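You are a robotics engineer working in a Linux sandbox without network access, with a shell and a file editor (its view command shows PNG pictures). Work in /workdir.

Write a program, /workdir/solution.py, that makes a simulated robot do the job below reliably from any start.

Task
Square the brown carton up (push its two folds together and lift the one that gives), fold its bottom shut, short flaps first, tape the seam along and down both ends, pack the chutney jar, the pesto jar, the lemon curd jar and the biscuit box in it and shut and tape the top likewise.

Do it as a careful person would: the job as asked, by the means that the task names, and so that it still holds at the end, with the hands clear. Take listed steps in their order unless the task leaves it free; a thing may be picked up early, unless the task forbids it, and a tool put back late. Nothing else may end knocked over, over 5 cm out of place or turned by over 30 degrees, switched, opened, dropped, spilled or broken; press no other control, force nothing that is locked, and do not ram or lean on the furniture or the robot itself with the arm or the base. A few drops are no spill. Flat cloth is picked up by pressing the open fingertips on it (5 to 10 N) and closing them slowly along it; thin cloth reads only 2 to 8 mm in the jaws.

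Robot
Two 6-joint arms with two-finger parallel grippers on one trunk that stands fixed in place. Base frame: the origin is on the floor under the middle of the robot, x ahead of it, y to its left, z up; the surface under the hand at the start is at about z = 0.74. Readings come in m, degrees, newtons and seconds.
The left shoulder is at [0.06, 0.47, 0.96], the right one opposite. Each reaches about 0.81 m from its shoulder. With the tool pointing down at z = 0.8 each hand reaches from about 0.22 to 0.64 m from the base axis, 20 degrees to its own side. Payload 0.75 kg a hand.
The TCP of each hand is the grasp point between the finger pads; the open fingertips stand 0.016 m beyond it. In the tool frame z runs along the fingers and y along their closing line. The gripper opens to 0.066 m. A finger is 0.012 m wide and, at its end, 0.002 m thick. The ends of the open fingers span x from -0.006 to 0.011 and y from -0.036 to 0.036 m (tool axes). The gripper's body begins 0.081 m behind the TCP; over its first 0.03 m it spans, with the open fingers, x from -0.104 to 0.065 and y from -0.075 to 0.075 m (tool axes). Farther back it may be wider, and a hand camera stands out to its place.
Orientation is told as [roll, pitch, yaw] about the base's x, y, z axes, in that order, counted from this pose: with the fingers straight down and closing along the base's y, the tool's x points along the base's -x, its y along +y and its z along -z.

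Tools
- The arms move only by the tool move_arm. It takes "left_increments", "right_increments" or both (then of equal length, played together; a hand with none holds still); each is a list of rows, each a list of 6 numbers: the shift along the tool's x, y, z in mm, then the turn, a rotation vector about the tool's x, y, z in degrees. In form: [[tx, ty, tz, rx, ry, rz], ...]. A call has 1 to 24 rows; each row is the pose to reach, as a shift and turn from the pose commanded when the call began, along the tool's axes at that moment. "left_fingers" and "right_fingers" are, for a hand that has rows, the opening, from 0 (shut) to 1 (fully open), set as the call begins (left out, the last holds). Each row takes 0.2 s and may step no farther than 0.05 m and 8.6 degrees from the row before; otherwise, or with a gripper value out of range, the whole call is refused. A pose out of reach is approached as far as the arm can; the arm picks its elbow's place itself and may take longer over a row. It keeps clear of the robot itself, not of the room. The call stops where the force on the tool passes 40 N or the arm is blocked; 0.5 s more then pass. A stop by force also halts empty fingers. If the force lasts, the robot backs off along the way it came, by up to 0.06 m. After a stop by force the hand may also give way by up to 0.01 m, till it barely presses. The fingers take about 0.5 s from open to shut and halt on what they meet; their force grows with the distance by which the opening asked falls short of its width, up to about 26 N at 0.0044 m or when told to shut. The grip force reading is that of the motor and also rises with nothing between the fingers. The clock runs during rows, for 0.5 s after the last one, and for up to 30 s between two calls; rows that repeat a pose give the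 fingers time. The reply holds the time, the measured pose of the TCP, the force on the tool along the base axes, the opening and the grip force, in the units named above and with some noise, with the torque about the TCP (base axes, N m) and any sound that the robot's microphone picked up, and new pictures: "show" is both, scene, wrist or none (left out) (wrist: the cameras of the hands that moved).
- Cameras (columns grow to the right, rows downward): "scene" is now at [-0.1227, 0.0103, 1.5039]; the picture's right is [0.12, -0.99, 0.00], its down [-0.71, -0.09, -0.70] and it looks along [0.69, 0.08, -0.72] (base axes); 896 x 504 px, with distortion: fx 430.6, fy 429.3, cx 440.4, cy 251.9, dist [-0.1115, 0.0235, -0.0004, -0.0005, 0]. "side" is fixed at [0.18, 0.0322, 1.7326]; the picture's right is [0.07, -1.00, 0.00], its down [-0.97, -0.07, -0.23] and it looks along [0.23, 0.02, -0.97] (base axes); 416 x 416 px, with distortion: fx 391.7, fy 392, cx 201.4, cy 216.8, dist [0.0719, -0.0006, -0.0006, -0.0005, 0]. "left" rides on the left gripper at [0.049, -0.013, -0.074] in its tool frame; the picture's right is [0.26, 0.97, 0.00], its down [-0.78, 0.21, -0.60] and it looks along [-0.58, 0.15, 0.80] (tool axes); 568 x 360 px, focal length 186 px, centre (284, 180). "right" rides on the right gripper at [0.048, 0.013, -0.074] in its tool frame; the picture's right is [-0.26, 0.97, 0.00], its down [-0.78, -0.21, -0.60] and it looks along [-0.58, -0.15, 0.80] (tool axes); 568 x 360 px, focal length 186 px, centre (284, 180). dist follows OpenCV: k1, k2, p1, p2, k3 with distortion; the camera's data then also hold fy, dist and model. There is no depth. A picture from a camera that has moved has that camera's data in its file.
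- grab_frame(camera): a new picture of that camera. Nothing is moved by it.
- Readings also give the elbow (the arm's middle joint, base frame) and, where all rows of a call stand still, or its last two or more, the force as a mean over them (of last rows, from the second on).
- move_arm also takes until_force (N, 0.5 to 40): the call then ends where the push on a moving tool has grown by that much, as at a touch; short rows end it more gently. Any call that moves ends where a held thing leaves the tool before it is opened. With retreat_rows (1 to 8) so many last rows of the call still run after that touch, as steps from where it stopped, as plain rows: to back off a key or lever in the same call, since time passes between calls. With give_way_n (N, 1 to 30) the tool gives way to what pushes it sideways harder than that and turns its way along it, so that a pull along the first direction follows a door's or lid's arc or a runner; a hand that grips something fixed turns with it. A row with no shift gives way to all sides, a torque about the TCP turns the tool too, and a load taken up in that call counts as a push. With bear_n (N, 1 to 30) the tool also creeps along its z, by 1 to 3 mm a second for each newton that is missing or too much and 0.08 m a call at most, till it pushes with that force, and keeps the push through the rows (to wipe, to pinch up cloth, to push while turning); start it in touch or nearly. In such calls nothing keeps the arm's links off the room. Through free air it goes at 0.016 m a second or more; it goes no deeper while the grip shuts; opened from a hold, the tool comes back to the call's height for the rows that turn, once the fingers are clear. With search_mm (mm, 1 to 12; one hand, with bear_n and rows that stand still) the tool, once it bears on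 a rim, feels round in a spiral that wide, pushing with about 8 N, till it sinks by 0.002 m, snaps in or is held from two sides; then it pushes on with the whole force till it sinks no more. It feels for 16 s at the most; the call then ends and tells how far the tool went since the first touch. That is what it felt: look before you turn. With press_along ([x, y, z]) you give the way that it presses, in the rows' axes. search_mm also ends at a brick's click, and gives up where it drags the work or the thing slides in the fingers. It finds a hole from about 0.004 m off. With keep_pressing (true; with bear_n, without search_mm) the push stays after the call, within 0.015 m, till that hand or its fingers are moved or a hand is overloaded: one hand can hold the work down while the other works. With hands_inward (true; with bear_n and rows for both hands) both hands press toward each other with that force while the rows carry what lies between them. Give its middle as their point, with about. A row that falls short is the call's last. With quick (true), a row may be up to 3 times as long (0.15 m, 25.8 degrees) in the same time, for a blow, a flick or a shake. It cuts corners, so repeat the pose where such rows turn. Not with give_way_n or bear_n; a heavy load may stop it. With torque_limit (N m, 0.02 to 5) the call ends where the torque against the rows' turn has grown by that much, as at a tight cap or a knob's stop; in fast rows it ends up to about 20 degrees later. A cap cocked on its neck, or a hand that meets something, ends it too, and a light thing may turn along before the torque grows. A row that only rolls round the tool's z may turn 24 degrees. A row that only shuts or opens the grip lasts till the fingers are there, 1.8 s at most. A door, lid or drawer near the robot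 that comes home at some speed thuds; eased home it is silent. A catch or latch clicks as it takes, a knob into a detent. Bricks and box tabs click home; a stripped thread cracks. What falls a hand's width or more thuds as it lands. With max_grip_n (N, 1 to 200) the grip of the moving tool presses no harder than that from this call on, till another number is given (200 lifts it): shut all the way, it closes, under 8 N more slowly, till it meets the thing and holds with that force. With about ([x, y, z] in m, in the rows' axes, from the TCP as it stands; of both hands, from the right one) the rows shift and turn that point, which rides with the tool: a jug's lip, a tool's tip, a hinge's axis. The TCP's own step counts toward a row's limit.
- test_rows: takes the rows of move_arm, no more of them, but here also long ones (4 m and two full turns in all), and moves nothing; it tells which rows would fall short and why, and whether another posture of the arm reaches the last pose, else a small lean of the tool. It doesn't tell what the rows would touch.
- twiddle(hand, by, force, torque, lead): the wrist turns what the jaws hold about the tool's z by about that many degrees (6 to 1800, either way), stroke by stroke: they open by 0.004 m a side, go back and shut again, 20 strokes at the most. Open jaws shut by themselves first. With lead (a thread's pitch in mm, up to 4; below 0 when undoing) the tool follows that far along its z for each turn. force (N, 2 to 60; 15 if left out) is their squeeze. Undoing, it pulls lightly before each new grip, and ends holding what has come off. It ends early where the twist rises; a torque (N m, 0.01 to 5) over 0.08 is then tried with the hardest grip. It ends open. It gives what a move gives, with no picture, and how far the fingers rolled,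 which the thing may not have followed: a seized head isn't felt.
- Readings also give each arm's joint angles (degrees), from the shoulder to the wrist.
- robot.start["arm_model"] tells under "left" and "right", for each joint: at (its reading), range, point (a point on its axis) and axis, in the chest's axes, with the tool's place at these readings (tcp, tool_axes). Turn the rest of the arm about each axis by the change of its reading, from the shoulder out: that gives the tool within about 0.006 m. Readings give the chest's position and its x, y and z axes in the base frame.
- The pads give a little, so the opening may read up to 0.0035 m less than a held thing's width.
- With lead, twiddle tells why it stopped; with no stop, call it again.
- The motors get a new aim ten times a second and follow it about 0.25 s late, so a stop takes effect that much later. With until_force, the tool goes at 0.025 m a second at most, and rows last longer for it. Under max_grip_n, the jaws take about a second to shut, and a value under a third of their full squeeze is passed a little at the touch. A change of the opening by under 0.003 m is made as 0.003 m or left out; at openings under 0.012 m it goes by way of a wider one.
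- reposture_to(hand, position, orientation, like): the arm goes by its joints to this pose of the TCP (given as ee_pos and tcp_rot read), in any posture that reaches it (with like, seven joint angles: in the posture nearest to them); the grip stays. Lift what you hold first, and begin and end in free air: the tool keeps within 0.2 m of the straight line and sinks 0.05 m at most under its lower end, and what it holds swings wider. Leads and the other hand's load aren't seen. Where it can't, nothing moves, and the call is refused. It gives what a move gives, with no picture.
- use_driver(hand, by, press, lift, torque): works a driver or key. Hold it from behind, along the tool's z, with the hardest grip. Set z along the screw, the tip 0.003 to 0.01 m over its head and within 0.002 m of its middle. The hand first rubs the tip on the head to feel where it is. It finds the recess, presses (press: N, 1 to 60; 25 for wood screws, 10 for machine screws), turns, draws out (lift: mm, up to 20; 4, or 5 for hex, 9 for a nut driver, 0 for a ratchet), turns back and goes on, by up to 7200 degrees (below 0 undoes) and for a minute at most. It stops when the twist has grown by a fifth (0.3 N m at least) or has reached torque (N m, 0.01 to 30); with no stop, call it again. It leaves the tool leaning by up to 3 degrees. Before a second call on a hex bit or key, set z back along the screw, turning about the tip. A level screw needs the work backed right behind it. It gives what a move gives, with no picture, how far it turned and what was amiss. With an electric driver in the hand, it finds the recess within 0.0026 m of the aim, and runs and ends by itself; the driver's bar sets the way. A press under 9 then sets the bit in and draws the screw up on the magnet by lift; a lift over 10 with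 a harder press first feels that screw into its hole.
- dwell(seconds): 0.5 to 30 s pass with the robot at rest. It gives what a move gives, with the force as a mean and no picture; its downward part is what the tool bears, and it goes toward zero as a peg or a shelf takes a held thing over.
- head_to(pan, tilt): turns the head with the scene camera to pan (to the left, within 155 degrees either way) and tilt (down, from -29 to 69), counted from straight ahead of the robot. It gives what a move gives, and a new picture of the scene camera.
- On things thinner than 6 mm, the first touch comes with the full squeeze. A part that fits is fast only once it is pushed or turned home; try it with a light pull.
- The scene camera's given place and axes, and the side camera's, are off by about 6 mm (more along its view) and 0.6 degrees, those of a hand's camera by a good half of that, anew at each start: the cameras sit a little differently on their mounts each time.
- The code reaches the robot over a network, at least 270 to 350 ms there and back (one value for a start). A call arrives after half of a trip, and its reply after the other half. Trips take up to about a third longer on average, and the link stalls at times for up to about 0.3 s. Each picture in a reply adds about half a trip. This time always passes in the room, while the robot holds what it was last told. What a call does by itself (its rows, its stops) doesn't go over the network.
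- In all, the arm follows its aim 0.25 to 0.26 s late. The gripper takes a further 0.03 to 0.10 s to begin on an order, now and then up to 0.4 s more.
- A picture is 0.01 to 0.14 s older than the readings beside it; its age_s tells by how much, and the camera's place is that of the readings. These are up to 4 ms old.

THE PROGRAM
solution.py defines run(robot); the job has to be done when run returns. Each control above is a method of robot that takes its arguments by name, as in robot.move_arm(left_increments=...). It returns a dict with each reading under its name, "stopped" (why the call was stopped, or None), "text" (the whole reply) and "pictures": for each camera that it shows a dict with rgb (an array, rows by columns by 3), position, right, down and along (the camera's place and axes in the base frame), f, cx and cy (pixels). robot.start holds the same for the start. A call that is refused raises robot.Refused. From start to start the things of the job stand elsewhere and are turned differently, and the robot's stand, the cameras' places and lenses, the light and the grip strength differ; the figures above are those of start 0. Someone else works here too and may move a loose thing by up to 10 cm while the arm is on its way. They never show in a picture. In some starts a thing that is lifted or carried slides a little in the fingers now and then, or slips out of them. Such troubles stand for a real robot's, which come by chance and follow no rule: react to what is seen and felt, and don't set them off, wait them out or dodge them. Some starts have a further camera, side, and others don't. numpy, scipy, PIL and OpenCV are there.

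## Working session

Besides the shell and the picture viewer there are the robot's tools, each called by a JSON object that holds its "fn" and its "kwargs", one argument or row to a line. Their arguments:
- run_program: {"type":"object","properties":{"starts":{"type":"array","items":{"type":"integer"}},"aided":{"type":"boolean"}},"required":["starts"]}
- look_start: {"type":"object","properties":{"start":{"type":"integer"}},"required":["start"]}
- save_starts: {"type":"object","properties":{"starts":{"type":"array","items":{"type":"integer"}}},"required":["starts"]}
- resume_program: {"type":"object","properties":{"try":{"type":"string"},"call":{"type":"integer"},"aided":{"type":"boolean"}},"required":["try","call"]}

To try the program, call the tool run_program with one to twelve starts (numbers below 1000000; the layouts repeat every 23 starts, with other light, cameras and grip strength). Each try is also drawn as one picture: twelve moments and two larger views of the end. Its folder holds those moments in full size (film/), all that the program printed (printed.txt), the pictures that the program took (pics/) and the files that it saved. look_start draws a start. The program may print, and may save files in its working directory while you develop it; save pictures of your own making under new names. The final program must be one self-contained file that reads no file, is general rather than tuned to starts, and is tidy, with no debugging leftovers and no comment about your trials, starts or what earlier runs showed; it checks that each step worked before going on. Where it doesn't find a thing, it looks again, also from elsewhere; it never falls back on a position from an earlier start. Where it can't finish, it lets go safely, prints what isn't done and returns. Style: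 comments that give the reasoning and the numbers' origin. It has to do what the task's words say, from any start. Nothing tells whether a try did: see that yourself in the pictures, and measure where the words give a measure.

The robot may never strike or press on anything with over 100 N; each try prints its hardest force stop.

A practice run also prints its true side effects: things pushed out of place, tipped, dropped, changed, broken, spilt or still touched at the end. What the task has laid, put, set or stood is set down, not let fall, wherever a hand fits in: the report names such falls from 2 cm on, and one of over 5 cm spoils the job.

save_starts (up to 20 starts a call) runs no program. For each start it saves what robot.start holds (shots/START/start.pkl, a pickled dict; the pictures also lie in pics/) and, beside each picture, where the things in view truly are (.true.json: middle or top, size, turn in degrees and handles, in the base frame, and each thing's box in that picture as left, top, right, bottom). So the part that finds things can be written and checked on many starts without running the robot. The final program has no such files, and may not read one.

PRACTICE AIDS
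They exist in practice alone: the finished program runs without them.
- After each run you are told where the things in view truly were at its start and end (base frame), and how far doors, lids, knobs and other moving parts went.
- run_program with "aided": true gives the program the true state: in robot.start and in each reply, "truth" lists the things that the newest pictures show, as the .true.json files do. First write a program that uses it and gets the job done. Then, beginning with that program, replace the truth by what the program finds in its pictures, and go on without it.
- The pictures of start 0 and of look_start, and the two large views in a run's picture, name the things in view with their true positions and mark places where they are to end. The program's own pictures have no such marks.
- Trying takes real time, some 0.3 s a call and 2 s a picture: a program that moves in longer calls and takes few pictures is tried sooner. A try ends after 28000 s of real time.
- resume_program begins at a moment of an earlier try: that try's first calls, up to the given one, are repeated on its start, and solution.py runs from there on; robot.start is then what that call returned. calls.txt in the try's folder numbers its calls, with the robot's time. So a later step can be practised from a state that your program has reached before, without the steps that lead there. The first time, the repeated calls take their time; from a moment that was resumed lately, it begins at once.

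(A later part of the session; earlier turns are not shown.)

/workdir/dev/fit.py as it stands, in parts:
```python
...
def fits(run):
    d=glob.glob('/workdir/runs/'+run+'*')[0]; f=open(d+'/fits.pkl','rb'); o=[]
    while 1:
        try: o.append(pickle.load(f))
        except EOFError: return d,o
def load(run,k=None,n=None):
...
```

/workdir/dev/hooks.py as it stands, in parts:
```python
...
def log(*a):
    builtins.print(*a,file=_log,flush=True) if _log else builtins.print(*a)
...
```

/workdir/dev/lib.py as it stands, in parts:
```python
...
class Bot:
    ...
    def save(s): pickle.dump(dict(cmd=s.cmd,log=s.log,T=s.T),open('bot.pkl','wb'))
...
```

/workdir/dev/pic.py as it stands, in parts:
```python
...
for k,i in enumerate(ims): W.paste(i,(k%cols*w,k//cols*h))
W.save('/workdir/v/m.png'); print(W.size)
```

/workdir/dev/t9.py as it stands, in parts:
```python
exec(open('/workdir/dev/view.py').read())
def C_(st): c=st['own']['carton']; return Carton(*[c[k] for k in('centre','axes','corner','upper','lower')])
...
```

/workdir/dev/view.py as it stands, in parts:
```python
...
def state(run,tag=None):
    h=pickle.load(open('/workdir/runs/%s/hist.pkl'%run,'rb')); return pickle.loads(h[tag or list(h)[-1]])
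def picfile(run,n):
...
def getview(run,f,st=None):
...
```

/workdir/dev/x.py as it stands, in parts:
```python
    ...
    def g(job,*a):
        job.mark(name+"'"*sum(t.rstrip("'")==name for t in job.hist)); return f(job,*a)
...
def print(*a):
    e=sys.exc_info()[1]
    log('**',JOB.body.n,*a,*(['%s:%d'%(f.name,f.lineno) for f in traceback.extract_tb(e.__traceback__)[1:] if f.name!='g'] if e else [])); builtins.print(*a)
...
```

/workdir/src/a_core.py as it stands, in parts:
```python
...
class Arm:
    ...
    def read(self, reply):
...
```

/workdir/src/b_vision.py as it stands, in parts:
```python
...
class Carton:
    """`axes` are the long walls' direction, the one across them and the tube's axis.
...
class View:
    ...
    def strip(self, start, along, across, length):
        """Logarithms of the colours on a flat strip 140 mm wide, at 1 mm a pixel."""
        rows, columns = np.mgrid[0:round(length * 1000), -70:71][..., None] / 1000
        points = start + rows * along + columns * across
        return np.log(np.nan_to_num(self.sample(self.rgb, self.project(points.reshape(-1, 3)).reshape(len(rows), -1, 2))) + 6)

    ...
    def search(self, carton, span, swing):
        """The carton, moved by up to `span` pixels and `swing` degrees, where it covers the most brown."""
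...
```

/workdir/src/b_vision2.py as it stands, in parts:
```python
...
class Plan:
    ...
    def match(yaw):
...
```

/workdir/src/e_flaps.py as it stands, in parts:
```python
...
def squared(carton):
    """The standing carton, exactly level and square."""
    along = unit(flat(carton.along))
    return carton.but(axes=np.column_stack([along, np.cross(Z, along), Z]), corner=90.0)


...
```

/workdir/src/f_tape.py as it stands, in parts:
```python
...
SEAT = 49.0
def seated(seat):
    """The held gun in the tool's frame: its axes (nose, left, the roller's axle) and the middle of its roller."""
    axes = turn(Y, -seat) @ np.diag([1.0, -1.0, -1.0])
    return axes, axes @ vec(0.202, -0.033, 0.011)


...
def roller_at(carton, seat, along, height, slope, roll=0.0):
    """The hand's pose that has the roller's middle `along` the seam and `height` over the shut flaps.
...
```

```bash
cd /workdir; cat > /tmp/a.py <<'E'
exec(open('/workdir/dev/view.py').read())
import glob
rows=[]
for d in sorted(glob.glob('/workdir/runs/11[17]_*')):
    run=d.split('/')[-1]; 
    if run[:3]!='117': continue
    log_=open(d+'/log.txt').read().split('\n')
    fits=[]; f=open(d+'/fits.pkl','rb')
    try:
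        while 1: fits.append(pickle.load(f))
    except EOFError: pass
    h=pickle.load(open(d+'/hist.pkl','rb')); sts=[pickle.loads(v) for v in h.values()]
    prev=SEAT;k=0
    for l in log_:
        m=re.match(r'#(\d+) seat (\S+) .*seat (\S+) ',l)
        if not m: continue
        n=int(m[1]); st=[s for s in sts if s['n']<=n][-1]
        c=st['own']['carton']; C=squared(Carton(*[c[k] for k in('centre','axes','corner','upper','lower')]))
        v=getview(run,n-1,st)
        if k%2==0: seat=SEAT; point,axes=roller_at(C,SEAT,-.145,.02,112,-14); point=point+C.side*.13
        else: seat=prev; point,axes=roller_at(C,seat,-.085,.022,84)
        if m[2]!='None': prev=float(m[2])
        k+=1
        gun,roller=seated(seat); nose,left,axle=(axes@gun).T
        col=v.strip(point+axes@roller-left*.01+nose*.02,-nose,axle,.075)
        im=np.clip(np.exp(col)-6,0,255).astype(np.uint8)[::-1]
        t=col[...,0]-col[...,2]; t=(np.clip(t/1.6,0,1)*255).astype(np.uint8)[::-1]
        im=np.hstack([im,np.dstack([t]*3)]); im=cv2.resize(im,None,fx=1.5,fy=1.5)
        cv2.putText(im,'%s #%d %s T%s'%(run[9:],n,m[2],m[3]),(2,10),0,.38,(0,0,255),1); rows.append(im)
rows+= [rows[0]*0]*(-len(rows)%4)
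from PIL import Image
Image.fromarray(np.vstack([np.hstack(rows[i:i+4]) for i in range(0,len(rows),4)])).save('/workdir/v/m.png')
E
python3 /tmp/a.py
```

```text
(no output)
```

View /workdir/v/m.png

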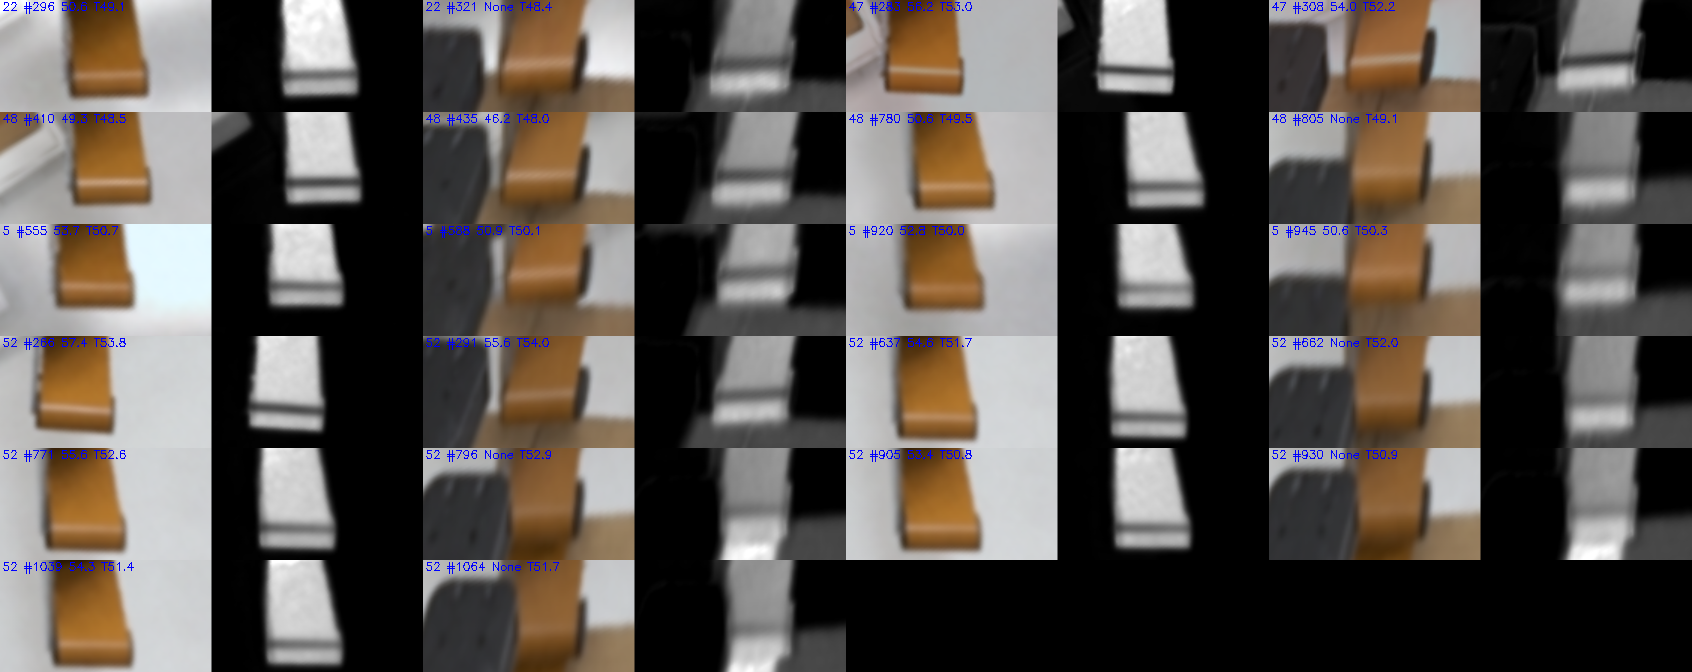

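```bash
cd /workdir; grep -H " gun " runs/11[17]_*/log.txt | sed -E 's/runs\///; s/\/log.txt:/ /; s/gun .*tool/tool/' | tr '\n' ';'; COLS=3 SC=1 python3 dev/pic.py 117_start52:258,629 117_start48:402 117_start22:288 117_start5:547 117_start47:275; grep -n "def find_gun" -A32 src/b_vision2.py; sed -n 110,157p src/b_vision.py
```

```text
111_start47 #275 tool(4 6 -9) seat 51.8 -10.7 gap 21.8;111_start48 #284 tool(2 -3 1) seat 49.1 -10.8 gap 21.7;111_start48 ** 386 While shutting and taping the bottom: the tape gun is nowhere to be seen. seal:1823 take_gun:2294 take_gun:1662 seek_gun:925 seek:913;111_start48 ** 443 While shutting and taping the bottom: the tape gun is nowhere to be seen. seal:1823 take_gun:2294 take_gun:1662 seek_gun:925 seek:913;111_start48 ** 500 While shutting and taping the bottom: the tape gun is nowhere to be seen. seal:1823 take_gun:2294 take_gun:1662 seek_gun:925 seek:913;111_start49 #302 tool(4 1 6) seat 47.9 -10.9 gap 21.9;111_start49 #643 tool(5 -1 -5) seat 50.6 -10.9 gap 21.6;111_start52 #267 tool(7 0 -6) seat 51.1 -10.7 gap 21.6;111_start52 #634 tool(6 -1 -11) seat 52.0 -10.4 gap 21.6;111_start52 #717 tool(5 1 -11) seat 52.0 -10.9 gap 21.6;111_start52 #800 tool(7 -0 -6) seat 50.6 -10.5 gap 21.6;111_start53 #270 tool(2 3 -5) seat 50.6 -10.6 gap 21.7;111_start53 #636 tool(5 1 1) seat 49.3 -10.7 gap 21.7;111_start62 #359 tool(5 -6 -8) seat 50.3 -10.5 gap 21.6;111_start67 #285 tool(5 -4 -5) seat 50.8 -10.2 gap 21.7;111_start67 #368 tool(7 -4 -2) seat 50.6 -10.6 gap 21.7;111_start67 #712 tool(4 -5 -6) seat 51.0 -10.2 gap 21.7;117_start22 #289 tool(-0 -1 -2) seat 49.5 -10.0 gap 21.8;117_start47 #276 tool(3 6 -9) seat 51.7 -10.8 gap 21.8;117_start48 #403 tool(1 -0 1) seat 49.1 -10.9 gap 21.7;117_start48 #773 tool(2 -1 -3) seat 50.0 -10.9 gap 21.7;117_start5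 #548 tool(-2 -3 -7) seat 50.7 -10.5 gap 21.8;117_start5 #913 tool(1 -3 -5) seat 50.4 -10.2 gap 21.8;117_start52 #259 tool(-0 1 -21) seat 54.4 -10.5 gap 21.6;117_start52 #630 tool(8 -1 -10) seat 51.8 -10.1 gap 21.6;117_start52 #762 tool(6 -1 -11) seat 51.7 -10.6 gap 21.6;117_start52 #896 tool(7 1 -7) seat 51.2 -10.9 gap 21.6;117_start52 #1030 tool(9 -1 -9) seat 51.4 -10.4 gap 21.6;(1020, 430)
109:def find_gun(view, around, half):
110-    """The front end of the tape gun's red handle (21 by 131 mm) and the way from there to its nose.
111-
112-    The roll's red hub tells which end is the front.  From afar the handle's flank shows too, so it is
113-    sought at half its height; from close above, at its top.
114-    """
115-    plan = Plan(view, flat(around) + Z * (TABLE + (0.04 if view.arm else 0.029)), half)
116-    blobs = list(plan.blobs((plan.red - plan.green > 0.33) & (plan.green - plan.blue < 0.5 * (plan.red - plan.green)), 600))
117-    for (middle, way, length, width), (hub, *_) in itertools.permutations(blobs, 2):
118-        if 0.11 < length < 0.175 and width < 0.07 and 0.08 < abs((hub - middle) @ way) < 0.17:
119-            way = way * np.sign((hub - middle) @ way)
120-            return middle + way * (length / 2 if view.arm else 0.066), way
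121-    return None
122-
123-
124-def find_table_edge(view):
125-    """How far ahead the table begins: coming toward the robot, the first darkening right across it."""
126-    plan = Plan(view, vec(0.25, -0.1, TABLE), 0.3)
127-    pale = np.where(plan.red - plan.blue < 0.25, plan.blue, np.nan)
128-    drop = np.nanmedian(pale[238:388] - plan.blue[230:380], axis=1)
129-    return plan.point((234 + np.flatnonzero(drop > 0.2).max(initial=0), 0))[0]

# ----------------------------------------------------------------------------
# Pictures.
# ----------------------------------------------------------------------------
class View:
    """One picture, with its camera's pose: `axes` has the picture's right, down and along as columns."""

    def __init__(self, picture, camera, arm=None):
        self.camera, self.arm, self.joints = camera, arm, arm and arm.told_joints
        rgb = cv2.GaussianBlur(np.asarray(picture["rgb"], np.float32), (0, 0), 0.7)
        # Table and walls are nearly white: scaled to a grey of 180, they take out cast and exposure.
        pale = rgb[(rgb[..., 2] > 100) & (rgb[..., 0] < 1.45 * rgb[..., 2])]
        self.rgb = rgb * 180 / (np.median(pale, 0) if len(pale) > 3000 else np.float32((185, 172, 152)))
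        self.focus = vec(picture["f"], picture.get("fy", picture["f"]))
        self.middle = vec(picture["cx"], picture["cy"]) - 0.5
        self.lens = vec(*picture.get("dist", [0] * 5))
        axes = np.column_stack([picture["right"], picture["down"], picture["along"]])
        self.told = self.pose = vec(*picture["position"]), Rotation.from_matrix(axes).as_matrix()

    def corrected(self, errors):
        """The camera's pose, given the shift and turn of its mount and then its arm's joint offsets."""
        eye, axes = self.arm.corrected(self.told, self.joints, errors[6:]) if self.arm else self.told
        return eye + axes @ errors[:3], axes @ spin(errors[3:6])

    def project(self, points, pose=None):
        eye, axes = pose or self.pose
        local = (np.atleast_2d(points) - eye) @ axes
        x, y = np.clip(local[:, :2] / np.maximum(local[:, 2:], 1e-3), -2, 2).T
        k1, k2, p1, p2, k3 = self.lens
        r = x * x + y * y
        radial = 1 + r * (k1 + r * (k2 + r * k3))
        return np.column_stack([x * radial + 2 * p1 * x * y + p2 * (r + 2 * x * x),
                                y * radial + 2 * p2 * x * y + p1 * (r + 2 * y * y)]) * self.focus + self.middle

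    def rays(self, pixels):
        plain = (np.reshape(pixels, (-1, 1, 2)) - self.middle) / self.focus
        plain = cv2.undistortPoints(plain, np.eye(3), self.lens).reshape(-1, 2)
        return np.column_stack([plain, np.ones(len(plain))]) @ self.pose[1].T

    def at_height(self, pixels, z):
        eye, rays = self.pose[0], self.rays(pixels)
        return eye + rays * (z - eye[2]) / rays[:, 2:]

    def sample(self, image, pixels):
        """Values of `image` at an array of pixels; not a number outside the picture."""
        maps = np.asarray(pixels, np.float32)
        return cv2.remap(image, maps[..., 0], maps[..., 1], cv2.INTER_LINEAR, borderValue=(np.nan,) * 3)
```

View /workdir/v/m.png

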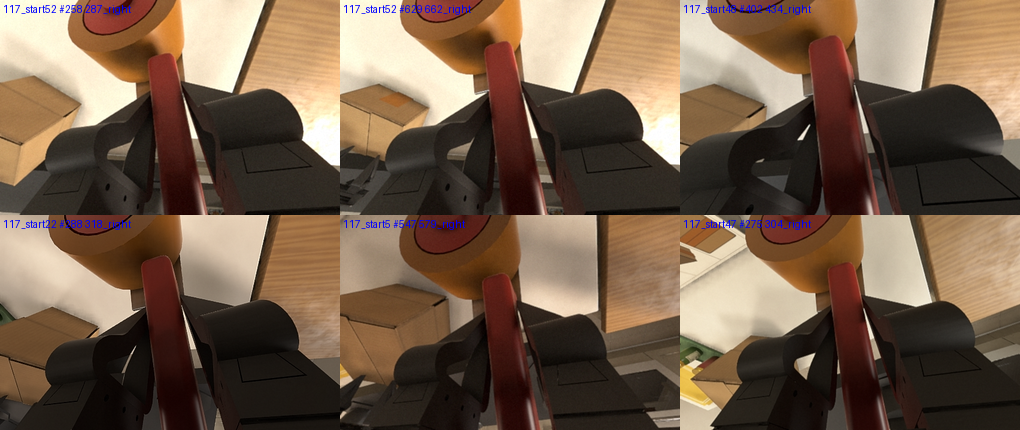

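```bash
cd /workdir; python3 - <<'P'
import sys,re,glob
for d in sorted(glob.glob('/workdir/runs/117*/')):
    L=open(d+'trace.txt').read().split('\n'); rows=[]; last=-99
    for i,l in enumerate(L[:-1]):
        m=re.search(r'roller\((.*?)\) read\((.*?)\) goal\((.*?)\) phi (\S+).*seat (\S+) (\S+)',L[i+1])
        if m and l[:1].isdigit() and ' r(' in l:
            n=int(l.split()[0]); T,R,G=([int(x) for x in m[k].split()] for k in(1,2,3))
            if n-last>30: rows.append([])
            last=n; rows[-1].append((n,T,R,G,m[4],m[5],m[6],re.search(r'r\(.*F\((.*?)\) g([\d.]+)',l)))
    for r in rows[:3]:
        i=max(i for i,x in enumerate(r) if x[3][0]==-85 and x[3][2]==24)
        print(d.split('/')[-2][4:],'#%d'%r[i][0],' | '.join('a%d T%d R%d z%d/%d F%s s%s'%(x[2][0],x[1][1],x[2][1],x[1][2],x[2][2],x[7][1].split()[2],x[5]) for x in r[i:i+9]))
P
```

```text
start22 #324 a-85 T1 R-2 z24/24 F-5 s48.5 | a-85 T2 R-1 z13/13 F7 s48.6 | a-8 T1 R-2 z14/12 F6 s48.2 | a32 T3 R0 z13/12 F9 s48.3 | a65 T6 R0 z12/11 F1 s47.5 | a88 T8 R2 z13/11 F-0 s47.0 | a133 T10 R4 z1/1 F-6 s47.3 | a134 T10 R3 z-10/-6 F-4 s46.9 | a112 T5 R1 z-20/-12 F-7 s47.7Traceback (most recent call last):
  File "<stdin>", line 11, in <module>
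ValueError: max() iterable argument is empty
```

```bash
cd /workdir; python3 - <<'P'
import sys,re,glob
for d in sorted(glob.glob('/workdir/runs/117*/')):
    L=open(d+'trace.txt').read().split('\n'); rows=[]; last=-99
    for i,l in enumerate(L[:-1]):
        m=re.search(r'roller\((.*?)\) read\((.*?)\) goal\((.*?)\) phi (\S+).*seat (\S+) (\S+)',L[i+1])
        if m and l[:1].isdigit() and ' r(' in l:
            n=int(l.split()[0]); T,R,G=([int(x) for x in m[k].split()] for k in(1,2,3))
            if n-last>30: rows.append([])
            last=n; rows[-1].append((n,T,R,G,m[4],m[5],m[6],re.search(r'r\(.*F\((.*?)\) g([\d.]+)',l)))
    for r in rows[:3]:
        i=max(i for i,x in enumerate(r) if abs(x[3][0]+85)<5 and x[3][2]>18)
        print(d.split('/')[-2][9:],'#%d'%r[i][0],' | '.join('a%d T%d R%d z%d F%s %s'%(x[2][0],x[1][1],x[2][1],x[1][2],x[7][1].split()[2],x[5]) for x in r[i:i+9]))
P
```

```text
22 #324 a-85 T1 R-2 z24 F-5 48.5 | a-85 T2 R-1 z13 F7 48.6 | a-8 T1 R-2 z14 F6 48.2 | a32 T3 R0 z13 F9 48.3 | a65 T6 R0 z12 F1 47.5 | a88 T8 R2 z13 F-0 47.0 | a133 T10 R4 z1 F-6 47.3 | a134 T10 R3 z-10 F-4 46.9 | a112 T5 R1 z-20 F-7 47.7
47 #311 a-85 T-6 R0 z24 F-8 52.0 | a-84 T-7 R-1 z13 F7 52.0 | a-8 T-8 R-2 z14 F8 52.0 | a32 T-7 R-1 z13 F10 52.5 | a64 T-5 R2 z12 F1 52.9 | a89 T-4 R3 z12 F3 53.2 | a135 T-3 R2 z-2 F-7 52.7 | a138 T-4 R1 z-10 F-4 53.0 | a115 T-6 R-1 z-18 F-7 52.9
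48 #438 a-83 T-8 R1 z21 F-7 48.5 | a-84 T-7 R-1 z13 F7 47.4 | a-7 T-2 R-2 z14 F6 45.3 | a35 T-5 R-5 z13 F9 45.3 | a66 T-3 R-4 z12 F0 45.4 | a90 T-4 R-4 z12 F0 45.7 | a136 T-2 R-1 z-2 F-6 46.0 | a137 T-4 R-4 z-10 F-3 45.6 | a114 T-3 R-6 z-19 F-8 44.6
48 #808 a-84 T3 R0 z23 F-8 48.9 | a-86 T5 R-4 z14 F10 46.9 | a-5 T8 R-1 z14 F4 46.8 | a37 T7 R-4 z14 F6 46.3 | a68 T11 R-2 z12 F1 45.9 | a93 T13 R1 z12 F0 46.2 | a136 T11 R3 z-2 F-4 47.2 | a138 T10 R1 z-9 F-3 47.0 | a113 T10 R1 z-20 F-8 47.6
5 #591 a-85 T-2 R1 z29 F-0 50.5 | a-82 T-2 R2 z13 F3 50.8 | a-6 T2 R4 z13 F4 50.4 | a35 T-2 R2 z13 F6 50.8 | a69 T-1 R2 z12 F-0 50.8 | a91 T0 R2 z11 F-1 50.6 | a135 T5 R5 z4 F-6 49.9 | a136 T1 R3 z-7 F-3 50.9 | a110 T2 R3 z-17 F-8 49.8
5 #948 a-82 T-4 R-2 z28 F-7 49.9 | a-83 T-4 R-2 z13 F5 49.6 | a-6 T-1 R1 z14 F3 49.6 | a34 T1 R1 z13 F7 49.3 | a71 T1 R3 z12 F1 50.1 | a91 T1 R2 z13 F1 49.7 | a134 T2 R4 z3 F-4 50.0 | a137 T4 R4 z-8 F-2 49.7 | a110 T4 R5 z-20 F-8 50.4
52 #294 a-84 T-2 R2 z29 F-8 53.8 | a-86 T-3 R1 z13 F5 54.1 | a-9 T-1 R2 z14 F2 53.5 | a34 T0 R4 z13 F8 54.5 | a65 T3 R5 z11 F0 54.3 | a87 T4 R6 z12 F-2 54.5 | a132 T6 R8 z3 F-7 54.6 | a134 T7 R8 z-9 F-3 54.5 | a110 T1 R2 z-16 F-7 54.2
52 #665 a-84 T1 R0 z19 F-6 52.4 | a-87 T2 R-7 z13 F14 49.9 | a-7 T7 R-2 z14 F7 49.7 | a31 T9 R-5 z14 F10 49.0 | a62 T12 R-2 z13 F4 49.6 | a88 T14 R0 z13 F0 49.5 | a133 T19 R2 z-2 F-3 49.0 | a135 T20 R1 z-7 F-2 48.5 | a114 T21 R1 z-19 F-7 48.5
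52 #799 a-85 T2 R1 z21 F-6 52.9 | a-87 T4 R-5 z14 F11 50.6 | a-10 T4 R-6 z14 F6 50.5 | a33 T6 R-4 z14 F10 50.7 | a65 T11 R-2 z13 F3 50.0 | a89 T14 R0 z12 F1 50.2 | a134 T21 R3 z-2 F-4 49.1 | a137 T19 R2 z-9 F-2 49.6 | a113 T19 R3 z-19 F-7 49.9
```

```bash
cd /workdir; python3 - <<'E'
s=open('/tmp/a.py').read()
s=s[:s.index("        col=v.strip")]+'''        col=v.strip(point+axes@roller-left*.01-nose*.012,-nose,axle,.025); o=[]
        for lo,hi in((.4,1.3),(.4,1.0),(.3,.9)):
            tint=np.clip(np.median(col[...,0]-col[...,2],0),lo,hi)
            band = np.correlate(tint, np.repeat((-1 / 16, 0, 1 / 45, 0, -1 / 16), (8, 4, 45, 4, 8)), "valid")
            o.append('%.2f %d'%(band.max(),band.argmax()-len(band)//2))
        print(run[9:],n,k%2,*o,re.search(r'tool\\(.*\\)',l)[0],sep=' | ')
'''
exec(s)
E
```

```text
22 | 296 | 1 | 0.85 0 | 0.59 0 | 0.59 0 | tool(-1 2 -4)
22 | 321 | 0 | 0.43 10 | 0.43 10 | 0.52 9 | tool(-1 3 3)
47 | 283 | 1 | 0.87 -19 | 0.60 -19 | 0.60 -19 | tool(-3 4 -25)
47 | 308 | 0 | 0.47 9 | 0.47 9 | 0.56 9 | tool(-1 4 0)
48 | 410 | 1 | 0.85 2 | 0.59 2 | 0.59 2 | tool(-3 3 -1)
48 | 435 | 0 | 0.51 12 | 0.51 12 | 0.57 11 | tool(-1 5 2)
48 | 780 | 1 | 0.85 -2 | 0.59 -2 | 0.59 -2 | tool(-3 3 -4)
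48 | 805 | 0 | 0.38 11 | 0.38 11 | 0.48 10 | tool(-1 4 2)
5 | 555 | 1 | 0.83 -9 | 0.58 -9 | 0.59 -9 | tool(-8 5 -9)
5 | 588 | 0 | 0.51 12 | 0.51 12 | 0.57 11 | tool(-5 5 7)
5 | 920 | 1 | 0.84 -7 | 0.59 -7 | 0.59 -7 | tool(-3 4 -8)
5 | 945 | 0 | 0.45 9 | 0.45 9 | 0.54 8 | tool(-4 5 3)
52 | 266 | 1 | 0.85 -20 | 0.59 -20 | 0.59 -20 | tool(-4 1 -27)
52 | 291 | 0 | 0.53 10 | 0.53 10 | 0.57 10 | tool(-4 3 1)
52 | 637 | 1 | 0.83 -13 | 0.58 -13 | 0.59 -13 | tool(2 1 -18)
52 | 662 | 0 | 0.44 10 | 0.44 10 | 0.53 10 | tool(4 2 2)
52 | 771 | 1 | 0.83 -16 | 0.58 -16 | 0.59 -16 | tool(1 3 -21)
52 | 796 | 0 | 0.42 10 | 0.42 10 | 0.52 10 | tool(3 3 2)
52 | 905 | 1 | 0.83 -10 | 0.58 -10 | 0.59 -10 | tool(1 2 -13)
52 | 930 | 0 | 0.45 11 | 0.45 11 | 0.54 11 | tool(1 1 2)
52 | 1039 | 1 | 0.83 -12 | 0.57 -12 | 0.58 -12 | tool(3 3 -16)
52 | 1064 | 0 | 0.42 14 | 0.42 14 | 0.51 13 | tool(5 5 2)
```

```bash
cd /workdir; cat src/g_turn.py; sed -n 1,60p dev/t1.py
```

```text
# ----------------------------------------------------------------------------
# Turning the carton upright and opening its top for the hand.
# ----------------------------------------------------------------------------
def turn_over(job):
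    """Squeeze the long walls and turn the carton half round between the hands.

    The right hand's open fingertips stand square on their wall and grip it; the left one's shut, slanting tips
    slide on theirs and are only the pivot.
    """
    body = job.body
    left, right = body.arms
    level, lifted = TABLE + 0.103, TABLE + 0.172  # by its centre of gravity; high enough for its corners to swing
    landed = TABLE + FLAP + HEIGHT + BOARD - (level - TABLE)

    def hands(place, yaw, roll, height, gap=0.0):
        # The right hand begins and ends rolled by 45 degrees, and its wrist is raised a little, or it would
        # meet the table.  The left one leans far enough to clear the carton, but keeps its camera above the jars.
        a, s = heading(yaw), heading(yaw + 90)
        middle, half = flat(place) + Z * height, WIDTH / 2 + BOARD + gap
        back = turn(s, -45 - roll) @ a
        return {right: tips_at(middle + s * half, tool_axes(-s - back * back[2] * 0.17, back)),
                left: tips_at(middle - s * half, leaning(s, np.interp(height, (level, lifted), (44, 58))))}

    def squeeze(yaw, force):
        return {left: heading(yaw + 90) * force, right: heading(yaw + 90) * -force}

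    if job.carton.lower.min() > 45:
        return
    for _ in range(3):
        start = job.locate(TAPED).centre, max(bearing(job.carton.along) % 360, 160)  # the squeeze turns it so far
        body.travel(hands(*start, 0, 0.97, 0.05), fingers={left: 0, right: 1})
        body.place(hands(*start, 0, level, 0.02))
        if np.linalg.norm(job.locate(TAPED).centre - start[0]) < 0.006:
            break
        body.move(hands(*start, 0, 0.97, 0.05))
    body.move(hands(*start, 0, level), step=0.006)
    body.move({}, push=squeeze(start[1], 7), rest=2)
    job.aloft = body.arms
    body.move(hands(*start, 0, level + 0.028), step=0.01)
    end = job.free_place(0.38, -0.07, heading(170), 0.08, 0.02), 170
    body.move(hands(*end, 0, lifted), push=squeeze(end[1], 7), step=0.01, swing=4)
    for roll in (45, 90, 135, 180):
        body.move(hands(*end, roll, lifted), step=0.01)
    body.move(hands(*end, 180, landed + 0.02), step=0.01, swing=4)
    body.move(hands(*end, 180, landed), step=0.006)
    job.aloft = ()
    body.move(hands(*end, 180, landed + 0.002, 0.02), push=squeeze(end[1], 0), step=0.008)
    body.move(hands(*end, 180, 0.97, 0.05))
    body.travel({left: PARKED, right: PARKED})
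    job.locate(STANDING, guess=standing(end[0], heading(end[1]), shut=True))


def long_hold(arm, carton, angle=None):
    side, tilt, offset = (LEFT, 10, 0.025) if arm.name == "left" else (RIGHT, -15, -0.01)
    return nip(carton, side, carton.upper[side] if angle is None else angle, carton.along, tilt, offset)


def short_hold(arm, carton, angle=None):
    side, back, tilt, offset = (NEAR, -carton.side, 10, 0) if arm.name == "left" else (FAR, carton.side, 19, 0.01)
    return nip(carton, side, carton.upper[side] if angle is None else angle, back, tilt, offset)


def take_both(job, hold):
    return take_flaps(job, {arm: functools.partial(hold, arm) for arm in job.body.arms[::-1]})


def bend_both(job, hold, stages):
    """Take the two pinched flaps through stages of (carton, the flaps' angle), and let them go."""
    body = job.body
    job.aloft = body.arms
    body.move({arm: [hold(arm, *stage) for stage in stages] for arm in body.arms}, step=0.01, swing=4)
    job.aloft = ()
    leave_flaps(body, *body.arms)
    body.move({arm: arm.shifted(Z * 0.03) for arm in body.arms})
    body.travel(dict.fromkeys(body.arms, PARKED))


def spread_flaps(job):
    """Carry the carton by its long flaps to where it is packed, and bend all four flaps out by 55 degrees.

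    They come back to about 27, which lets the hand in.  Opposite flaps are bent together, or the carton would rise.
    """
    ahead = max(0, job.edge + 0.06 - 0.34)  # farther ahead it has to be farther left too, for the left hand to reach it
    goal = standing(job.free_place(0.34, -0.055 + ahead, PACKING, 0.06, 0.015), PACKING, shut=True)
    carton, raised = take_both(job, long_hold), changes(height=0.008)
    bend_both(job, long_hold, [(carton.changed(raised), -10), (goal.changed(raised), -15), (goal, -35), (goal, -56), (goal, -28)])
    job.locate(STANDING, guess=goal.but(upper=(*carton.upper[:2], -26, -26)))
    carton = take_both(job, short_hold)
    bend_both(job, short_hold, [(carton, angle) for angle in (-15, -30, -42, -54, -40, -28)])
    if job.locate(STANDING, guess=carton.but(upper=-26)).upper.max() > -15:
        raise Failed("the top flaps do not stay spread")


def draw_aside(job):
    """Slide the packed carton by its long flaps to where it is taped."""
    goal = standing(job.free_place(0.34, -0.12, TAPING, 0.065, 0.03), TAPING, shut=True)
    for _ in range(3):
        if np.linalg.norm(job.carton.crease(FAR)[0] - goal.crease(FAR)[0]) < 0.02:
            return
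        carton = take_both(job, long_hold)
        bend_both(job, long_hold, [(carton, -22), (goal, -22)])
        job.locate(STANDING, guess=goal.but(upper=carton.upper))
    raise Failed("the packed carton does not follow the hands")
exec(open('/workdir/dev/dry.py').read())
for l in map(int,sys.argv[2:]):
    print('######',l); j=FakeJob(l); w=sys.argv[1]
    if 'q' in w: play(j,square_up)
    j.carton=standing(j.free_place(0.365, -0.09, TAPING, 0.08, 0.03)+vec(float(os.environ.get('DX',0)),0,0),heading(float(os.environ.get('YAW',148))))
    if 'b' in w: play(j,seal)
    j.carton=j.carton.but(upper=90)
    if 'f' in w: play(j,turn_over,spread_flaps)
    j.carton=standing(j.free_place(0.34, -0.055+max(0,j.edge-.28), PACKING, 0.06, 0.015),PACKING,True).but(upper=-26)
    if 'p' in w: play(j,pack)
    if 't' in w: play(j,seal)
```

```bash
cd /workdir; python3 - <<'P'
import re,glob,numpy as np
for d in sorted(glob.glob('/workdir/runs/11[17]_*/'))+['/workdir/runs/103_start10/','/workdir/runs/103_start27/']:
    o=[]; key=None
    for l in open(d+'trace.txt'):
        if 'fold_short_flaps' in l and ' l(' in l and ' r(' in l:
            k=l.split()[1]; (pl,ll),(pr,lr)=[[np.array(x.split(),float) for x in m] for m in re.findall(r'[lr]\(([^)]*)\) lag\(([^)]*)\)',l)]
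            o.append((k,'%d/%d(%d,%d)'%(pl[2]-913,pr[2]-913,np.linalg.norm(ll),np.linalg.norm(lr))))
        elif o and 'fold_short' not in l: break
    if len(o)>2:
        k=o[2][0]; r=[]
        for kk,s in o[2:]:
            if kk!=k: break
            r.append(s)
        print(d.split('/')[-2],*r[:14])
P
```

```text
111_start47 46/52(5,3) 39/45(3,2) 33/40(6,5) 29/34(11,12) 25/28(19,15) 34/31(7,3) 24/22(20,12) 34/24(9,3) 20/15(18,11) 20/14(2,6) -2/10(4,4) -3/0(5,2) -4/0(5,2)
111_start48 46/54(7,3) 41/47(3,3) 36/42(6,5) 30/36(9,10) 26/29(16,13) 33/39(6,9) 7/26(2,6) -2/14(5,5) -5/1(7,4)
111_start49 47/52(3,3) 39/46(3,3) 34/41(7,6) 29/35(12,12) 27/28(20,13) 33/37(4,8) 23/25(18,10) 33/34(9,8) 0/19(4,4) -1/3(5,3) -2/0(5,4)
111_start52 49/51(4,5) 41/46(4,3) 36/42(7,7) 30/35(11,11) 26/28(17,14) 34/35(6,6) 9/26(2,9) -1/15(4,8) -2/6(3,7)
111_start53 47/53(5,5) 40/48(3,2) 35/43(5,5) 29/38(9,9) 26/32(17,14) 32/40(4,9) 18/26(10,9) 2/14(2,6) -1/4(2,5)
111_start62 45/54(8,2) 39/48(2,4) 33/43(3,7) 28/37(9,12) 25/30(16,15) 32/40(5,9) 22/28(16,12) 30/38(6,9) 6/26(2,9) 0/12(3,6) 0/6(3,3)
111_start67 46/52(3,4) 38/46(3,3) 33/42(7,6) 28/35(12,12) 25/29(19,15) 32/39(6,9) 19/19(14,9) 26/18(5,2) 2/13(4,8) -1/1(6,8) -2/-1(7,9)
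117_start10 47/54(4,3) 38/47(4,8) 34/42(10,12) 31/38(16,19) 28/30(23,20) 36/38(6,7) 26/27(24,20) 36/36(8,8) 25/24(25,23) 35/29(8,4) 25/20(27,27) 34/23(7,2) 27/15(29,28) 39/17(11,1)
117_start22 49/51(5,4) 41/45(3,3) 35/40(6,5) 30/34(10,11) 26/27(15,14) 31/32(3,4) 7/25(1,6) -2/9(4,2) -2/0(4,3)
117_start47 47/53(7,4) 40/47(3,3) 33/42(3,4) 29/36(10,11) 25/27(15,15) 31/29(4,3) 24/22(16,14) 29/22(3,2) 22/19(17,14) 29/20(5,2) 0/13(2,4) -3/2(5,4) -4/0(5,4)
117_start48 49/56(6,4) 41/49(3,1) 35/44(5,3) 30/37(10,8) 26/30(14,13) 20/17(17,12) 26/17(4,2) -1/9(3,7) -2/0(4,7)
117_start5 50/54(7,2) 43/48(5,3) 37/42(8,5) 32/38(12,12) 29/27(17,12) 38/32(8,5) 19/25(10,8) 3/11(1,5) 0/3(2,5)
117_start52 49/52(5,4) 41/47(3,3) 35/43(6,7) 31/37(10,13) 25/27(13,14) 19/14(17,13) 23/15(2,1) 2/9(1,6) 1/1(1,6)
117_start62 55/58(9,12) 48/55(4,1) 37/49(0,6) 31/45(4,10) 25/33(6,8) 11/25(1,6) -2/11(4,5) -2/0(5,5)
103_start10 47/53(6,3) 40/46(5,6) 36/41(10,9) 31/35(15,14) 28/30(22,17) 38/37(8,7) 26/24(21,13) 36/30(8,6) 24/21(22,15) 32/25(7,3) 25/17(27,19) 35/20(9,4) 25/14(28,23) 30/17(4,3)
103_start27 49/54(5,3) 42/47(5,2) 36/40(7,3) 31/35(11,10) 27/27(18,10) 36/33(8,4) 24/23(17,10) 35/25(9,3) 22/16(18,9) 34/16(12,4) 20/14(19,12) 33/15(12,3) 21/13(21,14) 33/15(10,1)
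```

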